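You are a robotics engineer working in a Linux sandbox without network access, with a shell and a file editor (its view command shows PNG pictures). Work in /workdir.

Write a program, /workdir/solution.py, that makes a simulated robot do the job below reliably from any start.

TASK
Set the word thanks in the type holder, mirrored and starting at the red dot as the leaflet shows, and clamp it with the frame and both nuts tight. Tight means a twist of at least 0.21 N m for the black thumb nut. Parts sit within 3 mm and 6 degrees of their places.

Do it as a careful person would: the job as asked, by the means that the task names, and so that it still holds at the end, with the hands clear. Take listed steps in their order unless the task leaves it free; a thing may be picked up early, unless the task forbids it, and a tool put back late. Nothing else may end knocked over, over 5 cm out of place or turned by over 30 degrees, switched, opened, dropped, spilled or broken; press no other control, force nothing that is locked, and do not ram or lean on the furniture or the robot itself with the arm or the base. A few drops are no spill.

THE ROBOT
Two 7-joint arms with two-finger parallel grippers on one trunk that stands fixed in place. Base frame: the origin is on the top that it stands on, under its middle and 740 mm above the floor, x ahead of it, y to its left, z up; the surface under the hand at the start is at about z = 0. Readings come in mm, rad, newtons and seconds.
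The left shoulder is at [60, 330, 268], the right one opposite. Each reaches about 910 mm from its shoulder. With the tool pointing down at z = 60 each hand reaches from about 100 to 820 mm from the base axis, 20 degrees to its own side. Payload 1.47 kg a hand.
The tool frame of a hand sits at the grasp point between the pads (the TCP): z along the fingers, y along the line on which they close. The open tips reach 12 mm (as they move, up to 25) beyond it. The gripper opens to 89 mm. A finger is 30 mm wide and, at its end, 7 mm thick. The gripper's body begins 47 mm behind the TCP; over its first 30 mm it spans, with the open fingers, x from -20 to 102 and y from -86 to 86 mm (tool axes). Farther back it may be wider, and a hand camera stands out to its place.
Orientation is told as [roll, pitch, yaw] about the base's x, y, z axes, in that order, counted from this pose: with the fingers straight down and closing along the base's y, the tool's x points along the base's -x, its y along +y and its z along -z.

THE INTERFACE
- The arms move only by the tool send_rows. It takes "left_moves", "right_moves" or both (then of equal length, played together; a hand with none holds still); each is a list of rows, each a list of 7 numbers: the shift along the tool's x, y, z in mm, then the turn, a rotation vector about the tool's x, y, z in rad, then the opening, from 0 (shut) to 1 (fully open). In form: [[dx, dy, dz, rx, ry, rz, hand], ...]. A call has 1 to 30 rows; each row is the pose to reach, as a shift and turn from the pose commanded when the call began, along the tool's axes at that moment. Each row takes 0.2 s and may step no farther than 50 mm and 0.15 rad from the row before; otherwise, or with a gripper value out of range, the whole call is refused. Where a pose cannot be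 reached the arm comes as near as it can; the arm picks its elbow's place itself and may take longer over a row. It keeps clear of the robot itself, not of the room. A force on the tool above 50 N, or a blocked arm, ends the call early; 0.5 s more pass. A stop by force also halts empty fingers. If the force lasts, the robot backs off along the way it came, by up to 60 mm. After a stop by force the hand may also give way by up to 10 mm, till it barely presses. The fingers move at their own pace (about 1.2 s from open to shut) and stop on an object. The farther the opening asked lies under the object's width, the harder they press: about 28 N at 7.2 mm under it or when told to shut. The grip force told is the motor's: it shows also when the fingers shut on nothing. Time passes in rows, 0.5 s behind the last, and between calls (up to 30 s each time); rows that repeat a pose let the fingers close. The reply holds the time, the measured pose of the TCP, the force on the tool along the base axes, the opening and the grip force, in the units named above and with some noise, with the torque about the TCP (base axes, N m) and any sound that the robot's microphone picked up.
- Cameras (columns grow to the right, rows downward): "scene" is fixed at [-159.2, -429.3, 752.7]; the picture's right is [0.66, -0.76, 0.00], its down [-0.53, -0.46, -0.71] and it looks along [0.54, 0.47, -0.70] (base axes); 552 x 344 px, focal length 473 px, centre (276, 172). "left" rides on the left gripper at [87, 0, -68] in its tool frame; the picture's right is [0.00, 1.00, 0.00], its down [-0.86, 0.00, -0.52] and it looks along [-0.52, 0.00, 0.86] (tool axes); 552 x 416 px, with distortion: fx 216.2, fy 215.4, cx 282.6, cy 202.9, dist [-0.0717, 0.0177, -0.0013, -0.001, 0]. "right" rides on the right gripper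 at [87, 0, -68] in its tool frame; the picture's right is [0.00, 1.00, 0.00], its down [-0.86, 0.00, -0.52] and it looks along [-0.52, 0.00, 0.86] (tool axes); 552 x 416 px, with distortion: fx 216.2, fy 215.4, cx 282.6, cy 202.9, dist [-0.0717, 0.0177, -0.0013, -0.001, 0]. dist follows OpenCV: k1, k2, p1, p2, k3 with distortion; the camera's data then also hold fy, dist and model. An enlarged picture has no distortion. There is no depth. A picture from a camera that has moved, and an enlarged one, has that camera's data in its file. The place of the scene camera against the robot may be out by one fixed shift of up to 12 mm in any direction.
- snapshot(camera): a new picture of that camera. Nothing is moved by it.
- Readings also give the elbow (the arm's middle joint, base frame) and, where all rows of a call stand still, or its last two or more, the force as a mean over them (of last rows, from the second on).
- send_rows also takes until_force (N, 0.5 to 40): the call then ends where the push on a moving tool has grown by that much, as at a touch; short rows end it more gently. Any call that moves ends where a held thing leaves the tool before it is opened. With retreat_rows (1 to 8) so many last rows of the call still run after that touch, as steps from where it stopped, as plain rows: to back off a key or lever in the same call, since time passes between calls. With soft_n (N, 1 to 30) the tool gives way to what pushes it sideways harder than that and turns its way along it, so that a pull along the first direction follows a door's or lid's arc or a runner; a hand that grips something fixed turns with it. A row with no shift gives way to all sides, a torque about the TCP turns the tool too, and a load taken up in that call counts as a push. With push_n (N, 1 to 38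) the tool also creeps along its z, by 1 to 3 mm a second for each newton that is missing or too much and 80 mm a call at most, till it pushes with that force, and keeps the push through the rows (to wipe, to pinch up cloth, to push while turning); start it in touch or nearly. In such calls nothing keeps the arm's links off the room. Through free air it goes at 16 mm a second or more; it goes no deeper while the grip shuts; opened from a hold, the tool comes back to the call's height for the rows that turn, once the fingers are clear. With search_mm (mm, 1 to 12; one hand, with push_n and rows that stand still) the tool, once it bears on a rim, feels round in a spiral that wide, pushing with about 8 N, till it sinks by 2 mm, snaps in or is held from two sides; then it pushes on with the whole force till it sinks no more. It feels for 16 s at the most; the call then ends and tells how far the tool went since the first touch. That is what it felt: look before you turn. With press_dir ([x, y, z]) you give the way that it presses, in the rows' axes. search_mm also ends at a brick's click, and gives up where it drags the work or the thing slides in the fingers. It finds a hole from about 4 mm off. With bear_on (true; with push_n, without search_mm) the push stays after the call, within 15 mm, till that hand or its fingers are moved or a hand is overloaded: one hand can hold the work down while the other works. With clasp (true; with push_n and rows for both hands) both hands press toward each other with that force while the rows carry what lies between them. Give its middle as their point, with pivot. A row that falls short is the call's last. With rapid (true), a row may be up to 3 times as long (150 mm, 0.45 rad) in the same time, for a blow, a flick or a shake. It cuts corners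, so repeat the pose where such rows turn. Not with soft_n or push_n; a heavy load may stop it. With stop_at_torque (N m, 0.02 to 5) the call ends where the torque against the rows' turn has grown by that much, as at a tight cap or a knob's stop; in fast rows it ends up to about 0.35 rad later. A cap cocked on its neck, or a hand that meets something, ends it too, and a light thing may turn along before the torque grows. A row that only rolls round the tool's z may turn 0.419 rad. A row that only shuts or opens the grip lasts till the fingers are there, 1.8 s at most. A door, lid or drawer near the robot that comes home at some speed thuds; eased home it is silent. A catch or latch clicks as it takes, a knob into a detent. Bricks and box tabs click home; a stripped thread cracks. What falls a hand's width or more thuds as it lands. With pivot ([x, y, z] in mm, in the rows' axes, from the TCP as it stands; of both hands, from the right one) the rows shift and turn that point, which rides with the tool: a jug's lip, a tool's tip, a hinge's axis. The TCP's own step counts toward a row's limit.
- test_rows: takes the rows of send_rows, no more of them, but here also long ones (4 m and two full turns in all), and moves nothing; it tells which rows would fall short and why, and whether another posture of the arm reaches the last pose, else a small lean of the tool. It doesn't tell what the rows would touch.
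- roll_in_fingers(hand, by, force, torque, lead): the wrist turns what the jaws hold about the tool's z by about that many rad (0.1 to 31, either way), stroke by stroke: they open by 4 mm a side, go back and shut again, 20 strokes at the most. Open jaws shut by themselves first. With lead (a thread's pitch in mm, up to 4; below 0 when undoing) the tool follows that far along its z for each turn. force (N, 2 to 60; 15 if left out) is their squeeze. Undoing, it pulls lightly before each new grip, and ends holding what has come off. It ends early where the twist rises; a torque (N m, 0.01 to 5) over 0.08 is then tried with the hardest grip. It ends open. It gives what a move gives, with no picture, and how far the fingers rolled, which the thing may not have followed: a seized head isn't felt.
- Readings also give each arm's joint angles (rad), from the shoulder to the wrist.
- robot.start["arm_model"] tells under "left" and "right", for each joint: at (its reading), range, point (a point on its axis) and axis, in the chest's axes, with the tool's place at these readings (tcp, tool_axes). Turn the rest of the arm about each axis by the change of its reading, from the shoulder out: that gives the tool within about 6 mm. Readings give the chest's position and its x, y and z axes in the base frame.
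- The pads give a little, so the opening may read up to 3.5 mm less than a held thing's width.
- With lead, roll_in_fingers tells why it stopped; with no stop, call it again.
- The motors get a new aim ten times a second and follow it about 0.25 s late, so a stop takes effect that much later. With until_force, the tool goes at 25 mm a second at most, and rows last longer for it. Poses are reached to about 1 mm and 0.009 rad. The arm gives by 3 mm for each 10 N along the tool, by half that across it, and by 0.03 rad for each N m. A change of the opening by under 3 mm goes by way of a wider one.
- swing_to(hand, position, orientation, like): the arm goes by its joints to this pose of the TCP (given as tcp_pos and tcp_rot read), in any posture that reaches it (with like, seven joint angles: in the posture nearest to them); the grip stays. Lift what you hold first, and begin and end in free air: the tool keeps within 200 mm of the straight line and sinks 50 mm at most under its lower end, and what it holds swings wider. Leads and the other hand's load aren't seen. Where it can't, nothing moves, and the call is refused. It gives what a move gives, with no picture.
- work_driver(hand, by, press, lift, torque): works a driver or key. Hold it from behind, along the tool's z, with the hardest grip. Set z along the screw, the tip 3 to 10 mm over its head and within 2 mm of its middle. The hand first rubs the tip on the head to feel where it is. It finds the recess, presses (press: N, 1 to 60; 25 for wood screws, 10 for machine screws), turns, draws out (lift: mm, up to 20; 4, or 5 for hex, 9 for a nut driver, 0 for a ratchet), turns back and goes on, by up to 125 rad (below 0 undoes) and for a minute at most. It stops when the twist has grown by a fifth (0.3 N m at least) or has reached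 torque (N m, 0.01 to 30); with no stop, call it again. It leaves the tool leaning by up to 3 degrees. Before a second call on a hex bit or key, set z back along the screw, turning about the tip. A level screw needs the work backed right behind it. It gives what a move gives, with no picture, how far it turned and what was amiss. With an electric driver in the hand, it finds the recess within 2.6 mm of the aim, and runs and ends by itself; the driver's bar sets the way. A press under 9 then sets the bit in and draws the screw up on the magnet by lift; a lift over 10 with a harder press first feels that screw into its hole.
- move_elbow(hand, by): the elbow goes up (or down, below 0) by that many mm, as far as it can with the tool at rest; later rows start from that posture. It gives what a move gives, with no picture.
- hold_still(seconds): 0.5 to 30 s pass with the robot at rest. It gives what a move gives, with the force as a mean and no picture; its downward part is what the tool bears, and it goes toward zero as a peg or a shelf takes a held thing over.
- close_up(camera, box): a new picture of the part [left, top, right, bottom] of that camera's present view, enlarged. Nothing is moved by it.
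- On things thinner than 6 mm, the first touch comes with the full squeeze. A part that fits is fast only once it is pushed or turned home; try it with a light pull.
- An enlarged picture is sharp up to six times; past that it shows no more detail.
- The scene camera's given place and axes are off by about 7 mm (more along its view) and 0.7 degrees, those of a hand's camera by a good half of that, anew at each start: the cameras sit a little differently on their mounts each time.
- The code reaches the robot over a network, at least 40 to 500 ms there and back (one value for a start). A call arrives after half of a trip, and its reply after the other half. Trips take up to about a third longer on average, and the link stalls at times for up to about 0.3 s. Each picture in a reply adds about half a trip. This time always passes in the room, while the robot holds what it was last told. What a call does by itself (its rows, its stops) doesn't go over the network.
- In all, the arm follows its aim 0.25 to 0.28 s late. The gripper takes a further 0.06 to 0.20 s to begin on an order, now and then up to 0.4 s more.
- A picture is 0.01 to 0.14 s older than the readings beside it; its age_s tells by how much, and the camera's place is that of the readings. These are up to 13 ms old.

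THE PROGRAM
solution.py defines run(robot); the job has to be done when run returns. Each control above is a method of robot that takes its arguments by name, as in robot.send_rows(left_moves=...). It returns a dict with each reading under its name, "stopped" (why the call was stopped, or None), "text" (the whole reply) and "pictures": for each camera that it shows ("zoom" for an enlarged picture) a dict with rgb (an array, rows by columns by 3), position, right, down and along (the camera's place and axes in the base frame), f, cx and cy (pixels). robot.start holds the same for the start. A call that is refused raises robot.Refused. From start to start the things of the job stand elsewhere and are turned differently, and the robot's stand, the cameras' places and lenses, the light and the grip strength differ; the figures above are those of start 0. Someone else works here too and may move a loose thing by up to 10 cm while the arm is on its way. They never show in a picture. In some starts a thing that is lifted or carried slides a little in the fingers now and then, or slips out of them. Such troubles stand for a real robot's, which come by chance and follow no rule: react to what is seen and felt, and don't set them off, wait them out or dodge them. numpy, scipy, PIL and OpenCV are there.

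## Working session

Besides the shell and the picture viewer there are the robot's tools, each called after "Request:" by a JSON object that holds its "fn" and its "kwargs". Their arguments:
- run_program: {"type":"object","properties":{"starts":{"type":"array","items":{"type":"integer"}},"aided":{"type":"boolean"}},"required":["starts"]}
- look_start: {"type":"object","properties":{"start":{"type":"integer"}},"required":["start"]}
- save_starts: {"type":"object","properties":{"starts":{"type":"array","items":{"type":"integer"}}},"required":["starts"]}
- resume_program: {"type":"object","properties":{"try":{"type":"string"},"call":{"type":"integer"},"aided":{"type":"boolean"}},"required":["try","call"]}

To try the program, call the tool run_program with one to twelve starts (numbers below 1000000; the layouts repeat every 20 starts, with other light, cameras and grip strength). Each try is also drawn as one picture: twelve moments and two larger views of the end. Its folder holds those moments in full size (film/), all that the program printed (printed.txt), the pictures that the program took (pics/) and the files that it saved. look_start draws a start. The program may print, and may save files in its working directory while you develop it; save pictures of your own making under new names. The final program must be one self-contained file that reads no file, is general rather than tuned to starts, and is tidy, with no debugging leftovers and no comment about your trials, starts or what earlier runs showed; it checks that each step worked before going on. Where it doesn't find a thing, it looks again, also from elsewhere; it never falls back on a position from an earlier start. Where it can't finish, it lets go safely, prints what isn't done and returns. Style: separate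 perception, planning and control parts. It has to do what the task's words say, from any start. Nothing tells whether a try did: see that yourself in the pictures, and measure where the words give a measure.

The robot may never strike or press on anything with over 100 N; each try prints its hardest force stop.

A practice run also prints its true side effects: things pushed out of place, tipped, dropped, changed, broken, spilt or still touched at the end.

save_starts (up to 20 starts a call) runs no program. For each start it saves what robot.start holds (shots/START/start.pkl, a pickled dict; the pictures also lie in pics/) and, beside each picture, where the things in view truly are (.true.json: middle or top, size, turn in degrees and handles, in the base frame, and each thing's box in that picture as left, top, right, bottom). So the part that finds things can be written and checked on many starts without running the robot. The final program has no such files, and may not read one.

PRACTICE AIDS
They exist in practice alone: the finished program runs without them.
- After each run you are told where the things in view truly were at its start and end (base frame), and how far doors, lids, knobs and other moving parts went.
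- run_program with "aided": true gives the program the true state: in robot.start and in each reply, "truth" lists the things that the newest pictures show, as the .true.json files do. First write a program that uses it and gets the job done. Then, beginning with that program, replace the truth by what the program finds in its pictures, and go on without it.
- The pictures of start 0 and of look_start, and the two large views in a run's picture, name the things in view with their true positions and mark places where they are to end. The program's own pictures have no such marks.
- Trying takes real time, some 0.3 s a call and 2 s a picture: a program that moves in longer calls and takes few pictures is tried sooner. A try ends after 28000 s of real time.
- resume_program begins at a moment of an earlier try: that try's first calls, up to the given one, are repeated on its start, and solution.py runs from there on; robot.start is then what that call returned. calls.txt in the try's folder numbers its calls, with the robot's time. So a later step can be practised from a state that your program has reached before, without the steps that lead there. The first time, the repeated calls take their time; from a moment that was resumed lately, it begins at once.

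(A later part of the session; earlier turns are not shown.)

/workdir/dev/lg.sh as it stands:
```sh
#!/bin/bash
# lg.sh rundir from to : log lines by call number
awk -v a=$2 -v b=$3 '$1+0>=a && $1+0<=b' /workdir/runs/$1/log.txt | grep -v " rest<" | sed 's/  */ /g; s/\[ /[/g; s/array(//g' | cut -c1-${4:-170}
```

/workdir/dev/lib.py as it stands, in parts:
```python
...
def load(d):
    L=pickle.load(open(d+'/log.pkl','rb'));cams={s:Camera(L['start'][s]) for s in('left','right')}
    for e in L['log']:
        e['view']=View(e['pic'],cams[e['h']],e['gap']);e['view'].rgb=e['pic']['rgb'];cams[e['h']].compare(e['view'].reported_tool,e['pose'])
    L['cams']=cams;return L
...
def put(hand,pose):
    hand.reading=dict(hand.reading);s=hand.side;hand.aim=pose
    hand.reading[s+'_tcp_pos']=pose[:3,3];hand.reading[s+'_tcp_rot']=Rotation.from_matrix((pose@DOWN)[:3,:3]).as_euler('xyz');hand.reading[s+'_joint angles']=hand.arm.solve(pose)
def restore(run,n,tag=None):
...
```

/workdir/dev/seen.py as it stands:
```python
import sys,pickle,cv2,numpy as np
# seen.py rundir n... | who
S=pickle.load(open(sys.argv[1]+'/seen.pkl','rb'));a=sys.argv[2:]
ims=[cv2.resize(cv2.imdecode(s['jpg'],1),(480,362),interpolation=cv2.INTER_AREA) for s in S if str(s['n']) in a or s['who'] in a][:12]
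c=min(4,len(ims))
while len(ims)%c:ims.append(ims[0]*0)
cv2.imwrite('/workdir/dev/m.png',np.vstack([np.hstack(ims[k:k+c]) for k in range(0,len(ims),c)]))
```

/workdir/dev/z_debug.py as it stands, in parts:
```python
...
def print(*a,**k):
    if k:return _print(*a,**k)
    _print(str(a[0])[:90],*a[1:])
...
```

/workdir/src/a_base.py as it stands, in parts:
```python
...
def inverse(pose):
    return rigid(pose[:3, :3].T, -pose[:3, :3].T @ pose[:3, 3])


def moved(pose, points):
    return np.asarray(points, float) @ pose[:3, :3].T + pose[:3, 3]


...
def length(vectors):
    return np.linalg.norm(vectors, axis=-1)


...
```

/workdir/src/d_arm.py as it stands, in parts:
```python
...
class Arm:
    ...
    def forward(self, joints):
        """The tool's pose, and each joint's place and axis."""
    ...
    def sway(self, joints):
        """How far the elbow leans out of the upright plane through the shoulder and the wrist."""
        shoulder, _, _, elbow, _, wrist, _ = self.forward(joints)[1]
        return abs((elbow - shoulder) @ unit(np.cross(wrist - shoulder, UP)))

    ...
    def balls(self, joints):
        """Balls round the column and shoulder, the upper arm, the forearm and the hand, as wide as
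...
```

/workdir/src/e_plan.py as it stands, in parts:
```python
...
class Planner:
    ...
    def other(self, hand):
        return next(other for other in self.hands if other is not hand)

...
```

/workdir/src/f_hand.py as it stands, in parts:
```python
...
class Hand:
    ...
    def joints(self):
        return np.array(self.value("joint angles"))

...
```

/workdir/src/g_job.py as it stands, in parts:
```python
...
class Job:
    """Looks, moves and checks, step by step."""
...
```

```bash
cd /workdir; dev/lg.sh 032_start60 44 54; echo; grep -h "PLAN\|TRUTH\|SEE inspect" runs/032_start60/log.txt | awk '$1>=655 && $1<900' | sed 's/  */ /g' | cut -c1-170; echo; dev/lg.sh 032_start68 440 480 150
```

```text
44 61 feel<reach_in l [347.2 154.1 47.1] F [1.4 -0.1 -0.6] Tz 0.0 gap 31.7 0.0 
46 64 set_gap<pick l [347.3 154.1 47.4] F [-0.4 -0.3 -0.8] Tz 0.0 gap 21.8 20.6 
47 65 move<pick l [346.6 154.5 72.2] F [-0.8 0.2 -1.3] Tz -0.04 gap 21.8 20.2 
48 73 follow<travel l [350.7 81.6 80.3] F [-0.2 -0.6 -1.6] Tz -0.02 gap 21.8 20.6 
49 75 follow<travel l [335.3 -0.3 81.1] F [-0.5 -0.4 -0.6] Tz -0.03 gap 21.8 20.9 
49 SETBACK inject letter T [14. 15.9 49.6]
50 TRUTH letter t type [337. -9. 45.] yaw -71.0 tilt 3
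50 76 follow<travel l [335.3 -0.2 81.2] F [0.1 0.3 -0.9] Tz -0.01 gap 25.6 0.1 
51 77 follow<travel l [335.2 -0.1 81.1] F [-0.9 0.4 -0.1] Tz -0.02 gap 22.2 20.4 
52 78 follow<travel l [335.2 -0.1 81.1] F [-0.4 0.7 0.2] Tz 0.0 gap 22.2 20.7 
52 SETBACK refused send_rows None 0 row 1 steps farther than a row can; nothing moved
53 80 move<let_go l [335.4 -0.2 125.7] F [-0.4 0.3 -1.7] Tz 0.0 gap 22.2 21.0 
54 87 follow<travel l [367.2 46.3 89.4] F [-0.9 0.6 -0.6] Tz 0.01 gap 22.2 20.9 

659 TRUTH letter s type [387. 3. 23.] yaw -71.0 tilt 103
674 SEE inspect frame 0.91 [447.9 6.7 18.1 -0. -0. 91.7] tilt 0.0 cpu 0.6 ('err', array([ 0.9, -1.3, -0.4]))
677 PLAN letter S [387.6 1.6 22.5] left cost 1.54 w 16.5 weak 0.32 tooltilt 5 (array([424.4, 209.6, 26.2]), 102) cpu 7.4
683 SEE inspect letter S 0.88 [371.5 -2.5 26.3 67.3 93.2 75.3] tilt 102.4 cpu 0.8 ('err', array([ 0.2, -0.2, -0.3]))
704 TRUTH letter s type [428. 226. 23.] yaw -11.0 tilt 103
707 SEE inspect letter S 0.85 [425.3 209.9 26. 11.4 133.5 110. ] tilt 101.0 cpu 0.7 ('err', array([ 0.3, 0.3, -0.2]))
707 PLAN letter S [428.3 226.3 22.8] left cost 2.77 w 16.5 weak 0.59 tooltilt 63 (array([306.6, 263.2, 8. ]), 0) cpu 2.5
707 PLAN letter S [428.3 226.3 22.8] left cost 3.77 w 16.5 weak 0.59 tooltilt 63 (array([306.6, 263.2, 8. ]), 0) cpu 2.4
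707 PLAN letter S [428.3 226.3 22.8] left cost 3.52 w 0 weak 0.00 tooltilt 0 (array([392.1, 232.1, 26. ]), 101) cpu 8.8
712 SEE inspect letter S 0.77 [426. 209.6 27.7 7.5 136.4 105.1] tilt 104.5 cpu 0.5 ('err', array([ 0.7, -0.2, 0.4]))
719 SEE inspect letter S 0.02 [410. 235.9 8. -0. 0. 83.8] tilt 0.0 cpu 1.8
731 SEE inspect frame 0.94 [446.8 8. 18.1 -0. -0. 91.6] tilt 0.0 cpu 0.6 ('err', array([-0.2, -0. , -0.4]))
734 PLAN letter S [427.1 226.2 22.4] left cost 3.54 w 0 weak 0.00 tooltilt 0 (array([390.8, 232.2, 26.2]), 103) cpu 7.9
739 SEE inspect letter S 0.90 [424.7 209.7 26.3 12.6 135.1 108.3] tilt 102.6 cpu 0.5 ('err', array([-0.3, 0. , -0.4]))
746 SEE inspect letter S 0.06 [412.4 232.4 12.4 -4. -22.1 171.2] tilt 14.9 cpu 1.9
758 SEE inspect frame 0.95 [446.9 8.2 18. 0. -0. 91.8] tilt 0.0 cpu 0.6 ('err', array([-0.1, 0.2, -0.5]))
762 PLAN letter S [427.8 227.3 22.5] left cost 3.55 w 0 weak 0.00 tooltilt 0 (array([391.6, 233.2, 26.3]), 103) cpu 7.8
767 SEE inspect letter S 0.92 [424.7 210. 26.4 12.7 135.4 107.7] tilt 103.0 cpu 0.6 ('err', array([-0.2, 0.2, -0.4]))
774 SEE inspect letter S 0.26 [390.5 259.2 25.8 86.8 24.8 61.7] tilt 84.7 cpu 1.7
786 SEE inspect frame 0.82 [448.4 7.6 18. -0. 0. 91.4] tilt 0.0 cpu 0.6 ('err', array([ 1.4, -0.4, -0.5]))
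789 PLAN letter S [428.9 226.2 22.4] left cost 3.55 w 0 weak 0.00 tooltilt 0 (array([392.7, 232.1, 26. ]), 102) cpu 8.6
794 SEE inspect letter S 0.82 [425.1 209.6 27. 13.2 136.4 106.5] tilt 104.1 cpu 0.7 ('err', array([ 0.2, -0.2, -0.2]))
801 SEE inspect letter S 0.11 [387.6 241.5 24.1 73.8 61.7 61.7] tilt 90.0 cpu 2.2
813 SEE inspect frame 0.90 [447.8 6.6 18. -0. -0. 91.7] tilt 0.0 cpu 0.8 ('err', array([ 0.8, -1.4, -0.5]))
816 PLAN letter S [427.8 225.6 22.7] left cost 3.56 w 0 weak 0.00 tooltilt 0 (array([391.4, 231.5, 26.1]), 102) cpu 10.0
821 SEE inspect letter S 0.89 [424.6 209.6 26.2 13. 135. 108.7] tilt 102.4 cpu 0.7 ('err', array([-0.4, -0. , -0.4]))
828 SEE inspect letter S 0.34 [385.6 247.9 26.9 83.4 69.5 51.3] tilt 103.1 cpu 1.9
840 SEE inspect frame 0.94 [446.8 8.2 18. -0. 0. 91.6] tilt 0.0 cpu 0.7 ('err', array([-0.2, 0.2, -0.5]))
843 PLAN letter S [427.2 226.4 22.4] left cost 3.57 w 0 weak 0.00 tooltilt 0 (array([390.8, 232.3, 26.2]), 103) cpu 9.7
848 SEE inspect letter S 0.92 [424.4 210.3 26.6 13.1 135.6 107.4] tilt 103.3 cpu 0.7 ('err', array([-0.5, 0.5, -0.3]))
855 SEE inspect letter S 0.23 [399.4 271.3 25. 87.1 -5.5 66.4] tilt 81.2 cpu 1.8
867 SEE inspect frame 0.94 [446.8 8.2 18.1 0. -0. 91.9] tilt 0.0 cpu 0.6 ('err', array([-0.2, 0.2, -0.4]))
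871 PLAN letter S [427.8 227.5 22.5] left cost 3.67 w 0 weak 0.00 tooltilt 25 (array([391.5, 233.4, 26.3]), 103) cpu 8.1
877 SEE inspect letter S 0.93 [424.8 210.3 26.4 13.2 135.3 107.6] tilt 103.0 cpu 0.5 ('err', array([-0. , 0.6, -0.4]))
884 SEE inspect letter S 0.18 [400.5 272.2 21.7 89.2 -22.7 84.9] tilt 81.5 cpu 1.6

440 SEE inspect letter K 0.92 [345.9 123.1 26.1 -87.4 63.6 -50.9] tilt 102.8 cpu 1.0 ('err', [0.7, 0.2, -0.7]))
441 725 move<reach_in l [359.9 127.1 64.2] F [0. 0.3 -0.2] Tz -0.01 gap 29.1 0.0 
443 SEE sees letter K 0.94 moved [-0.8 -0.2 0.5]
444 729 feel<reach_in l [360.9 129. 36.1] F [0.9 0.4 0.2] Tz 0.0 gap 29.1 0.1 
446 731 move<trim l [362. 129. 35.4] F [0.1 0.4 -0.3] Tz -0.01 gap 29.1 0.1 
448 734 move<trim l [362.2 126.7 36.6] F [0.6 0.5 0.6] Tz 0.01 gap 29.1 0.1 
450 736 move<trim l [360.8 128.2 36. ] F [-0.3 -0.1 -0.4] Tz 0.0 gap 29.1 0.0 
452 739 set_gap<pick l [360.9 128.1 36.1] F [0.8 -0.1 0. ] Tz -0.03 gap 19.8 25.5 
453 740 move<pick l [359.6 127.8 57.8] F [0.1 0.1 -0.5] Tz 0.01 gap 19.8 25.9 
454 747 follow<travel l [359.8 210.2 57.2] F [-0.4 -0.2 -0.9] Tz 0.03 gap 19.8 25.6 
455 750 follow<travel l [330.6 290.6 58.6] F [-1. -0.5 -2.1] Tz -0.03 gap 19.8 26.1 
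456 752 follow<travel l [328.4 336.7 64.3] F [-0.2 -0.2 -1.8] Tz 0.0 gap 19.8 26.3 
457 754 follow<travel l [402.8 354.6 58.4] F [-0.2 0.4 -1.4] Tz 0.02 gap 19.8 26.2 
458 756 follow<travel l [435. 367. 58.8] F [-0.5 0.3 -1.7] Tz 0.01 gap 19.8 25.8 
460 SEE measure_load letter K 0.77 [16.9 0. 9.1 79.9 79.9 61.7] tilt 104.7 cpu 0.0 ('err', [-0.3, 0.8, 0.4]))
461 759 move<set_down l [434.9 365.7 58. ] F [0.2 -1.1 -1.6] Tz -0.01 gap 19.8 26.2 
462 760 feel<put_down l [434.1 366.1 40. ] F [-0.8 -0.2 -1.1] Tz 0.01 gap 19.8 26.1 
463 762 feel<put_down l [434.5 366.1 36.5] F [0.9 -0.3 1.3] Tz -0.02 gap 19.8 26.3 stopped in row 7 (left hand): touch
464 TRUTH letter k type [435. 365. 23.] yaw -132.0 tilt 103
464 764 set_gap<release l [434.5 366.2 36.4] F [0.4 0.2 0.4] Tz 0.01 gap 32.0 0.1 
465 766 move<release l [437.5 366. 107.2] F [-0.2 0.1 -0.6] Tz -0.04 gap 32.0 0.1 
467 SEE inspect letter K 0.90 [446.5 354.5 25.9 -95.2 -42.2 34. ] tilt 101.9 cpu 0.5 ('err', [-0.8, 0.7, -0.6]))
467 PLAN letter K [434.2 365.7 22.4] left cost 2.43 w 19.5 weak 0.57 tooltilt 42 ([319.6, -75.3, 8. ]), 0) cpu 2.0
468 773 follow<travel l [391. 304. 117.6] F [0.7 -0.1 0.2] Tz 0.01 gap 32.0 0.1 
469 775 follow<travel l [382.9 321. 109.7] F [0.3 0.1 -1.2] Tz 0.0 gap 32.0 0.0 
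470 778 follow<travel l [381.8 339.1 105.6] F [0.8 -0.2 0. ] Tz -0.01 gap 32.0 0.1 
471 780 follow<travel l [385. 362.1 107.1] F [0.5 0.3 0.3] Tz -0.02 gap 32.0 0.1 
472 782 follow<travel l [387.8 393.6 109. ] F [-0.7 -0.7 0.2] Tz 0.02 gap 32.0 0.1 
473 784 follow<travel l [388.3 408.8 91.1] F [0.4 0.7 0.8] Tz 0.01 gap 32.0 0.1 
475 SEE inspect letter K 0.70 [449.1 352.4 26.3 49.3 -111.7 -88.7] tilt 103.1 cpu 2.3 ('err', [1.8, -1.5, -0.6]))
476 789 move<reach_in l [411.1 387.4 60.2] F [0.2 -0.2 0.5] Tz 0.01 gap 32.0 0.1 
478 SEE sees letter K 0.31 moved [-2. 1.7 0.6]
478 SETBACK the letter K is no longer where it was
479 792 move<let_go l [387.8 408.8 92.6] F [0.6 0. 0.2] Tz 0.0 gap 32.0 0.0 
480 802 travel<survey r [269.5 -169.4 300.6] F [0.3 0.1 -0.5] Tz -0.01 gap 88.9 0.0 [-0. 2.4 -2.4] 
```

```bash
cd /workdir; dev/lg.sh 032_start71 395 420 190 | sed 's/F \[[^]]*\] Tz [-0-9.]*//'; echo; dev/lg.sh 032_start62 255 276 190| sed 's/F \[[^]]*\] Tz [-0-9.]*//'
```

```text
396 SEE sees letter A 0.81 moved [-0. 0.3 -2.9]
397 671 feel<reach_in r [274.1 8. 43.5]  gap 32.2 0.1 
399 673 move<trim r [271.9 7.9 43.4]  gap 32.2 0.0 
401 675 move<trim r [273.2 8.3 45.5]  gap 32.2 0.0 
403 677 set_gap<pick r [272.9 8.2 45.3]  gap 22.0 27.0 
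404 679 move<pick r [273.1 7.8 67.4]  gap 22.0 26.9 
405 683 follow<travel r [245.9 37.5 74.5]  gap 22.0 26.7 
406 685 follow<travel r [234.6 48.1 81.7]  gap 22.0 27.1 
407 688 follow<travel r [262.3 61.6 76.1]  gap 22.0 27.1 
408 690 follow<travel r [308.5 115.4 74.2]  gap 22.0 26.7 
409 691 follow<travel r [321.5 149.3 66.7]  gap 22.0 27.0 
411 SEE measure_load letter A 0.89 [11.6 0. 50.6 81.8 -0. 160.3] tilt 54.1 cpu 0.1 ('err', [2.7, -0.3, -1.8]))
412 694 feel<put_down r [320.7 148.5 57.7]  gap 22.0 26.9 
413 697 feel<put_down r [320.9 148.9 50.9]  gap 22.0 26.6 stopped in row 11 (right hand): touch
414 TRUTH letter a type [350. 149. 25.] yaw 0.0 tilt 0
414 698 set_gap<release r [321. 148.9 50.9]  gap 33.6 0.1 
415 700 move<release r [277. 148.3 95.7]  gap 33.6 0.0 right hand out of reach, approached as far as the arm can: row 5 (row 5: the arm would meet the other arm; short 
415 SETBACK the right hand's move ended early (out of reach)
416 701 move<let_go r [277.2 148.4 95.6]  gap 33.6 0.0 right hand out of reach, approached as far as the arm can: row 1 (row 1: the arm would meet the other arm; sho
416 SETBACK the right hand's move ended early (out of reach)
417 707 follow<travel r [277. 148.5 96.7]  gap 33.6 0.1 right hand out of reach, approached as far as the arm can: row 1 (row 1: the arm would meet the other arm; sh
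417 SETBACK the right hand's move ended early (out of reach)

255 SEE inspect frame 0.83 [455.1 -11.7 18. -0. 0. 89.8] tilt 0.0 cpu 0.5 ('err', [0.1, -1.7, -0.5]))
256 SEE find_small_things letter K 0.95 [392.5 262.1 7.8 -0. 0. 34.9] tilt 0.0 cpu 1.1 ('err', [0.5, -0.9, -0.2]))
257 SEE find_small_things letter S 0.94 [353.9 325.9 -0.2 -0. 0. 152.9] tilt 0.0 cpu 1.1 ('err', [0.9, -1.1, -0.2]))
258 SEE find_small_things letter A 0.97 [260.5 211.8 7.8 -0. -0. -149.3] tilt 0.0 cpu 1.0 ('err', [0.5, -1.2, -0.2]))
259 SEE find_small_things letter N 0.97 [232.8 -286.9 7.8 -0. 0. 36. ] tilt 0.0 cpu 1.0 ('err', [-0.2, -0.9, -0.2]))
260 SEE find_small_things nut 0.84 [397.8 -317.7 5.9 25.4 -6.9 14. ] tilt 26.3 cpu 0.7 ('err', [0.3, -0.8, 1.1]))
261 SEE find_small_things nut 0.89 [432.3 -195.5 8.1 -0. 0. 9.4] tilt 0.0 cpu 0.6 ('err', [0.3, -0.5, 0.1]))
262 SEE find_small_things letter H 0.52 [350.4 289.8 16.3 -22.7 24.3 83.2] tilt 30.3 cpu 1.7
263 SEE find_small_things letter T 0.58 [356.4 -89.8 46. 80.8 -57.5 -90.4] tilt 85.8 cpu 2.5
263 PLAN letter T [339.4 -88.8 47.2] left cost 1.73 w 18.0 weak 0.46 tooltilt 52 ([260.5, 90.6, 8. ]), 0) cpu 2.4
264 398 travel<park r [217.6 -518. 220.1]  gap 88.3 0.0 [-0. 2.7 1.6] 
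265 400 set_gap<approach l [289.9 199.7 300.5]  gap 28.5 0.0 
266 404 follow<travel l [343.9 85.1 242.2]  gap 28.5 0.0 
267 406 follow<travel l [292.6 -77.1 140. ]  gap 28.5 0.1 left hand out of reach, approached as far as the arm can: row 7 (row 7: the arm would meet the other arm; s
267 SETBACK the left hand's move ended early (out of reach)
268 412 follow<travel l [365.3 63. 174.8]  gap 28.5 0.0 
269 414 follow<travel l [342.5 281.1 197.4]  gap 28.5 0.1 
270 417 follow<travel l [294.8 379.7 201.4]  gap 28.5 0.0 
271 418 right_elbow<follow l [296.4 378.3 204.5]  gap 28.5 0.0 [-0.2 2.8 1.5] 
272 420 right_elbow<follow l [296.6 378. 204.5]  gap 28.5 0.0 [0. 2.8 1.3] 
273 422 follow<travel l [237.3 492.8 217.3]  gap 28.5 0.1 
274 423 right_elbow<follow l [240.5 494.7 217.4]  gap 28.5 0.0 [-0.1 2.7 0.8] 
275 424 right_elbow<follow l [240.5 494.7 217.4]  gap 28.5 0.0 [-0. 2.7 0.7] 
276 425 follow<travel l [217.2 518.3 220.5]  gap 28.5 0.1 
```

```bash
cd /workdir; grep -l "out of reach" runs/02[2-5]*/log.txt runs/03*/log.txt; cat > dev/t_self.py <<'E'
exec(open('/workdir/dev/lib.py').read())
for d in sorted(glob.glob('runs/02[2-5]*')+glob.glob('runs/03*')):
    if not os.path.exists(d+'/states.pkl'):continue
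    for S in pickle.load(open(d+'/states.pkl','rb'))['states']:
        if 'out of reach' in S['tag']:
            j,S=restore(d[5:],S['n'],'out of reach');h=[h for h in j.hands if h.side in S['tag']][0];o=j.planner.other(h)
            A,B=h.arm.balls(h.joints),o.arm.balls(o.joints);N='column upper fore hand'.split();res=[]
            for a in(1,2,3):
                for b,BB in[*zip(N,B),('own',A[0])]:
                    if a==1 and b=='own':continue
                    D=length(A[a][:,None,:3]-BB[:,:3])-A[a][:,3:]-BB[:,3];res.append((round(D.min()),N[a],b,tuple(map(int,np.unravel_index(D.argmin(),D.shape)))))
            print(d[5:],S['n'],h.side,'sway',round(h.arm.sway(h.joints)),h.joints,o.joints[:2],sorted(res)[:2])
E
python3 dev/t_self.py; grep -h "^415\|^267" runs/032_start71/log.txt runs/032_start62/log.txt | grep "out of" | cut -c90-600
```

```text
runs/032_start62/log.txt
runs/032_start63/log.txt
runs/032_start71/log.txt
032_start62 267 left sway 32 [ 0.95  0.28  0.48  2.13 -1.04  1.27  1.93] [-0.88 -0.82] [(29, 'hand', 'column', (0, 13)), (58, 'hand', 'upper', (0, 2))]
032_start71 415 right sway 27 [ 1.68  0.37 -0.31  2.13 -1.02  0.8  -0.96] [-0.86 -0.83] [(19, 'hand', 'column', (0, 9)), (55, 'hand', 'upper', (0, 1))]
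032_start71 416 right sway 28 [ 1.68  0.37 -0.31  2.12 -1.02  0.8  -0.96] [-0.86 -0.83] [(18, 'hand', 'column', (0, 9)), (54, 'hand', 'upper', (0, 1))]
032_start71 417 right sway 27 [ 1.68  0.37 -0.31  2.13 -1.02  0.8  -0.96] [-0.86 -0.83] [(19, 'hand', 'column', (0, 9)), (55, 'hand', 'upper', (0, 1))]
d out of reach, approached as far as the arm can: row 5 (row 5: the arm would meet the other arm; short by 7.0 mm and 0.0 rad)

t hand out of reach, approached as far as the arm can: row 7 (row 7: the arm would meet the other arm; short by 10.0 mm and 0.035 rad)
```

```bash
cd /workdir; cat > dev/t_self.py <<'E'
exec(open('/workdir/dev/lib.py').read())
import types
R=[]
for d in sorted(glob.glob('runs/02[2-5]*')+glob.glob('runs/03*')):
    if not os.path.exists(d+'/states.pkl'):continue
    D=pickle.load(open(d+'/states.pkl','rb'));j=Job(types.SimpleNamespace(start=D['start']))
    for S in D['states']:
        Q=[np.array(x['reading'][h.side+'_joint angles']) for x,h in zip(S['hands'],j.hands)];BL=[h.arm.balls(q) for h,q in zip(j.hands,Q)];N='column upper fore hand'.split()
        for k in(0,1):
            res=[]
            for a in(1,2,3):
                for b,BB in zip(N,BL[1-k]):
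                    A=BL[k];X=length(A[a][:,None,:3]-BB[:,:3])-A[a][:,3:]-BB[:,3];res.append((round(X.min()),N[a],b,tuple(map(int,np.unravel_index(X.argmin(),X.shape)))))
            r=min(res)
            if r[0]<45:
                tool,P,AX=j.hands[k].arm.forward(Q[k]);c=BL[1-k][N.index(r[2])][r[3][1],:3]-P[5]
                R.append((r,d[5:],S['n'],S['tag'][-12:],'rel wrist: j6 %d j7 %d j5 %d'%(c@AX[5],c@AX[6],c@AX[4]),round(length(c))))
for r in sorted(R):print(*r)
print(moved(inverse(tool),P[4:]))
E
python3 dev/t_self.py
```

```text
(4, 'hand', 'column', (3, 9)) 031_start53 483 plan rel wrist: j6 114 j7 123 j5 183 220
(6, 'hand', 'column', (3, 13)) 031_start98 672 see rel wrist: j6 -127 j7 -96 j5 -135 187
(7, 'hand', 'column', (0, 9)) 032_start72 506 plan rel wrist: j6 7 j7 -130 j5 56 140
(7, 'hand', 'column', (0, 9)) 032_start72 506 see rel wrist: j6 7 j7 -130 j5 56 140
(7, 'hand', 'column', (9, 9)) 031_start98 581 plan rel wrist: j6 155 j7 175 j5 154 239
(7, 'hand', 'column', (9, 9)) 031_start98 581 see rel wrist: j6 155 j7 175 j5 154 239
(8, 'hand', 'column', (3, 13)) 032_start61 233 see rel wrist: j6 -131 j7 -98 j5 -122 183
(8, 'hand', 'column', (9, 9)) 031_start98 546 plan rel wrist: j6 155 j7 175 j5 152 238
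(8, 'hand', 'column', (9, 9)) 031_start98 546 see rel wrist: j6 155 j7 175 j5 152 238
(9, 'hand', 'column', (9, 9)) 031_start98 513 plan rel wrist: j6 156 j7 176 j5 152 240
(9, 'hand', 'column', (9, 9)) 031_start98 513 see rel wrist: j6 156 j7 176 j5 152 240
(11, 'hand', 'column', (3, 13)) 032_start68 267 see rel wrist: j6 -136 j7 -109 j5 -139 196
(13, 'hand', 'column', (9, 9)) 031_start98 475 plan rel wrist: j6 153 j7 178 j5 153 241
(13, 'hand', 'column', (9, 9)) 031_start98 475 see rel wrist: j6 153 j7 178 j5 153 241
(14, 'hand', 'hand', (6, 9)) 032_start68 297 see rel wrist: j6 23 j7 248 j5 63 250
(14, 'hand', 'hand', (9, 6)) 032_start68 297 see rel wrist: j6 -52 j7 -145 j5 -225 256
(17, 'fore', 'column', (6, 13)) 031_start98 268 he left hand rel wrist: j6 -85 j7 -81 j5 -44 148
(17, 'hand', 'column', (9, 13)) 032_start69 245 see rel wrist: j6 -168 j7 -98 j5 -46 195
(18, 'hand', 'column', (0, 9)) 032_start71 416 ut of reach) rel wrist: j6 -83 j7 9 j5 137 201
(18, 'hand', 'column', (3, 13)) 032_start45 75 plan rel wrist: j6 -69 j7 -101 j5 -216 235
(19, 'hand', 'column', (0, 9)) 032_start71 415 ut of reach) rel wrist: j6 -83 j7 9 j5 137 201
(19, 'hand', 'column', (0, 9)) 032_start71 417 ut of reach) rel wrist: j6 -82 j7 9 j5 138 201
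(19, 'hand', 'column', (3, 13)) 032_start72 296 see rel wrist: j6 -138 j7 -105 j5 -152 210
(19, 'hand', 'column', (9, 9)) 032_start63 315 see rel wrist: j6 43 j7 97 j5 236 261
(20, 'hand', 'column', (2, 13)) 032_start68 270 where it was rel wrist: j6 -137 j7 -66 j5 -98 176
(20, 'hand', 'column', (9, 13)) 032_start45 136 plan rel wrist: j6 -111 j7 -103 j5 -236 277
(20, 'hand', 'column', (9, 13)) 032_start64 351 see rel wrist: j6 -156 j7 -122 j5 -130 206
(22, 'hand', 'column', (3, 9)) 032_start60 614 see rel wrist: j6 146 j7 104 j5 120 194
(22, 'hand', 'column', (3, 13)) 031_start98 73 see rel wrist: j6 -146 j7 -131 j5 -172 226
(22, 'hand', 'column', (9, 13)) 032_start45 301 plan rel wrist: j6 -107 j7 -96 j5 -231 273
(23, 'hand', 'column', (3, 13)) 032_start64 248 see rel wrist: j6 -144 j7 -98 j5 -142 204
(23, 'hand', 'column', (9, 9)) 032_start63 601 see rel wrist: j6 173 j7 98 j5 153 231
(28, 'hand', 'column', (9, 13)) 032_start71 145 see rel wrist: j6 -190 j7 -97 j5 -148 242
(29, 'hand', 'column', (0, 13)) 032_start62 267 ut of reach) rel wrist: j6 57 j7 18 j5 -195 219
(29, 'hand', 'column', (3, 9)) 032_start66 471 see rel wrist: j6 156 j7 133 j5 153 222
(29, 'hand', 'column', (3, 13)) 032_start60 342 see rel wrist: j6 -152 j7 -97 j5 -100 190
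(31, 'hand', 'column', (2, 13)) 032_start66 168 plan rel wrist: j6 -60 j7 -78 j5 -201 236
(31, 'hand', 'column', (2, 13)) 032_start66 168 see rel wrist: j6 -60 j7 -78 j5 -201 236
(34, 'hand', 'column', (9, 9)) 032_start63 45 see rel wrist: j6 193 j7 95 j5 160 252
(34, 'hand', 'column', (9, 13)) 032_start77 634 see rel wrist: j6 -129 j7 -98 j5 -231 282
(35, 'hand', 'column', (0, 9)) 032_start69 136 plan rel wrist: j6 -107 j7 -103 j5 100 198
(35, 'hand', 'column', (0, 9)) 032_start69 136 see rel wrist: j6 -107 j7 -103 j5 100 198
(35, 'hand', 'column', (2, 13)) 032_start66 117 plan rel wrist: j6 -74 j7 -76 j5 -197 237
(35, 'hand', 'column', (2, 13)) 032_start66 117 see rel wrist: j6 -74 j7 -76 j5 -197 237
(35, 'hand', 'column', (2, 13)) 032_start66 173 see rel wrist: j6 -76 j7 -77 j5 -198 237
(35, 'hand', 'column', (3, 9)) 031_start98 183 see rel wrist: j6 162 j7 139 j5 107 224
(35, 'hand', 'column', (3, 9)) 032_start66 981 plan rel wrist: j6 135 j7 116 j5 202 244
(35, 'hand', 'column', (9, 13)) 032_start62 118 see rel wrist: j6 -172 j7 -97 j5 -157 234
(36, 'hand', 'column', (2, 13)) 032_start66 125 see rel wrist: j6 -80 j7 -77 j5 -197 237
(36, 'hand', 'column', (3, 13)) 032_start63 79 see rel wrist: j6 -159 j7 -98 j5 -137 211
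(36, 'hand', 'column', (9, 9)) 032_start68 67 plan rel wrist: j6 184 j7 109 j5 183 260
(37, 'hand', 'column', (1, 13)) 032_start66 133  the fingers rel wrist: j6 -75 j7 -29 j5 -143 226
(38, 'hand', 'column', (3, 9)) 032_start72 149 see rel wrist: j6 162 j7 98 j5 128 209
(40, 'hand', 'column', (3, 13)) 032_start45 103 plan rel wrist: j6 -116 j7 -105 j5 -215 250
(41, 'fore', 'column', (7, 9)) 032_start77 383 see rel wrist: j6 172 j7 69 j5 -38 187
(42, 'hand', 'column', (9, 13)) 031_start98 259 see rel wrist: j6 -88 j7 -133 j5 -87 187
(43, 'hand', 'column', (1, 9)) 032_start69 376  the fingers rel wrist: j6 123 j7 45 j5 152 223
(44, 'hand', 'column', (3, 9)) 032_start64 553 see rel wrist: j6 168 j7 96 j5 110 206
[[ -47.16   59.58 -246.79]
 [ -47.16   59.58 -246.79]
 [   0.01    0.   -149.8 ]]
```

```bash
cd /workdir; dev/lg.sh 032_start60 712 719 170; dev/lg.sh 032_start60 877 884 170;  grep -h "PLAN" runs/032_start60/log.txt | awk '$1>=700' | sed 's/.*\] \(left\|right\)/\1/; s/(array.*//; s/weak [0-9.]* //; s/cost //; s/tooltilt /t/' | tr '\n' '|'; python3 dev/seen.py runs/032_start60 712 719 877 884
```

```text
712 SEE inspect letter S 0.77 [426. 209.6 27.7 7.5 136.4 105.1] tilt 104.5 cpu 0.5 ('err', [0.7, -0.2, 0.4]))
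713 1224 set_gap<drag l [427.7 222.4 133.6] F [0.6 0.5 -0.4] Tz 0.03 gap 0.0 16.5 
714 1227 move<drag l [426.1 225.4 71.4] F [-0.1 0.3 0.4] Tz -0.02 gap 0.0 15.6 
715 1229 feel<drag l [426. 225.4 65.5] F [0.2 0.2 0.4] Tz 0.0 gap 0.0 16.1 stopped in row 9 (left hand): touch
716 1232 press<drag l [392. 248.3 51.7] F [0.7 -0.3 -0.5] Tz 0.0 gap 0.0 15.5 
717 1234 move<drag l [389.7 253.4 121.7] F [0.1 -0.1 0.8] Tz 0.0 gap 0.0 16.1 
719 SEE inspect letter S 0.02 [410. 235.9 8. -0. 0. 83.8] tilt 0.0 cpu 1.8
877 SEE inspect letter S 0.93 [424.8 210.3 26.4 13.2 135.3 107.6] tilt 103.0 cpu 0.5 ('err', [-0. , 0.6, -0.4]))
878 1579 set_gap<drag l [425.6 190.1 126.9] F [-0.6 0.8 0.2] Tz 0.01 gap 0.3 16.8 
879 1581 move<drag l [427.6 217.9 72.3] F [-0.3 0. -0.2] Tz -0.01 gap 0.3 16.5 
880 1584 feel<drag l [427.1 217.7 63.8] F [-0.1 0.9 0.6] Tz -0.01 gap 0.3 16.4 stopped in row 10 (left hand): touch
881 1587 press<drag l [393.9 241.4 48.7] F [0.4 0.3 -0.8] Tz 0.01 gap 0.3 16.5 
882 1589 move<drag l [393.2 211. 111.8] F [0.3 1. -0.5] Tz -0.01 gap 0.3 16.3 
884 SEE inspect letter S 0.18 [400.5 272.2 21.7 89.2 -22.7 84.9] tilt 81.5 cpu 1.6
left 2.77 w 16.5 t63 |left 3.77 w 16.5 t63 |left 3.52 w 0 t0 |left 3.54 w 0 t0 |left 3.55 w 0 t0 |left 3.55 w 0 t0 |left 3.56 w 0 t0 |left 3.57 w 0 t0 |left 3.67 w 0 t25 |left 3.56 w 0 t0 |left 3.63 w 0 t0 |left 3.67 w 0 t0 |left 3.67 w 0 t25 |left 3.67 w 0 t25 |left 3.67 w 0 t25 |left 1.42 w 16.5 t6 |left 1.38 w 16.5 t5 |left 1.38 w 16.5 t2 |left 3.66 w 0 t25 |left 1.42 w 16.5 t6 |left 1.37 w 16.5 t2 |left 1.35 w 16.5 t2 |left 1.36 w 16.5 t2 |left 1.37 w 16.5 t2 |left 1.36 w 16.5 t2 |left 1.35 w 16.5 t2 |left 1.35 w 16.5 t2 |left 1.39 w 16.5 t1 |left 1.24 w 16.5 t3 |left 1.37 w 16.5 t5 |left 1.38 w 16.5 t5 |left 1.38 w 16.5 t5 |left 1.38 w 16.5 t5 |left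 1.38 w 16.5 t5 |left 1.37 w 16.5 t5 |left 1.38 w 16.5 t5 |left 1.37 w 16.5 t5 |left 1.37 w 16.5 t5 |left 1.39 w 16.5 t5 |left 1.38 w 16.5 t5 |left 1.37 w 16.5 t5 |
```

View /workdir/dev/m.png

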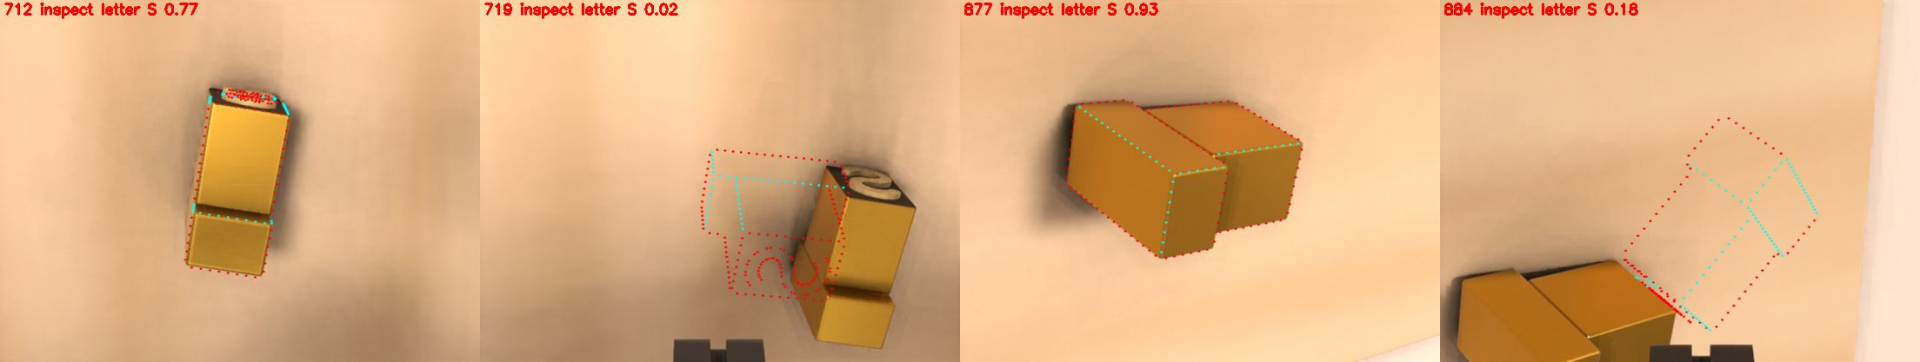

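```bash
cd /workdir; grep -h "SEE sees\|PLAN" runs/032_start68/log.txt | awk '$1>=460' | sed 's/  */ /g' | cut -c1-150; python3 dev/seen.py runs/032_start68 475 478 538 580
```

```text
467 PLAN letter K [434.2 365.7 22.4] left cost 2.43 w 19.5 weak 0.57 tooltilt 42 (array([319.6, -75.3, 8. ]), 0) cpu 2.0
478 SEE sees letter K 0.31 moved [-2. 1.7 0.6]
494 SEE sees_seated letter N 0.90 [-13.4 -0.5 12. -0. 0. -0.5] tilt 0.0 cpu 0.0 ('err', array([ 1.2, -0. , 0.1]))
495 SEE sees_seated letter K 0.10 [-31.1 2.6 12. 0. 0. -0.1] tilt 0.0 cpu 0.0
496 SEE sees_seated letter K 0.07 [-33.3 -0.2 12. 0. -0. 0.3] tilt 0.0 cpu 0.0
513 SEE sees_seated letter N 0.96 [-14.3 -0.3 12. 0. 0. -0.6] tilt 0.0 cpu 0.0 ('err', array([-1. , -1.4, 0. ]))
514 SEE sees_seated letter K 0.12 [-31.8 -0.8 12. -0. -0. -0.2] tilt 0.0 cpu 0.0
515 SEE sees_seated letter K 0.03 [-32. 1.6 12. -0. -0. -0.7] tilt 0.0 cpu 0.0
520 PLAN letter K [434.2 364.2 22.6] left cost 2.99 w 19.5 weak 0.65 tooltilt 58 (array([319.6, -75.3, 8. ]), 0) cpu 2.3
538 SEE sees letter K 0.72 moved [ 2.1 -1.6 -5.7]
557 SEE sees_seated letter N 0.96 [-14.2 -0. 12. 0. -0. -0.4] tilt 0.0 cpu 0.0 ('err', array([-1.5, -0.1, -0. ]))
558 SEE sees_seated letter K 0.12 [-32.3 -3. 12. -0. -0. -0.4] tilt 0.0 cpu 0.0
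559 SEE sees_seated letter K 0.05 [-31. 0.6 12. -0. 0. 0.2] tilt 0.0 cpu 0.0
565 PLAN letter K [433.7 365.6 22.2] left cost 3.59 w 19.5 weak 0.57 tooltilt 43 (array([435.5, 286. , 8. ]), 0) cpu 2.5
580 SEE sees letter K 0.31 moved [-1.7 1.9 0.5]
```

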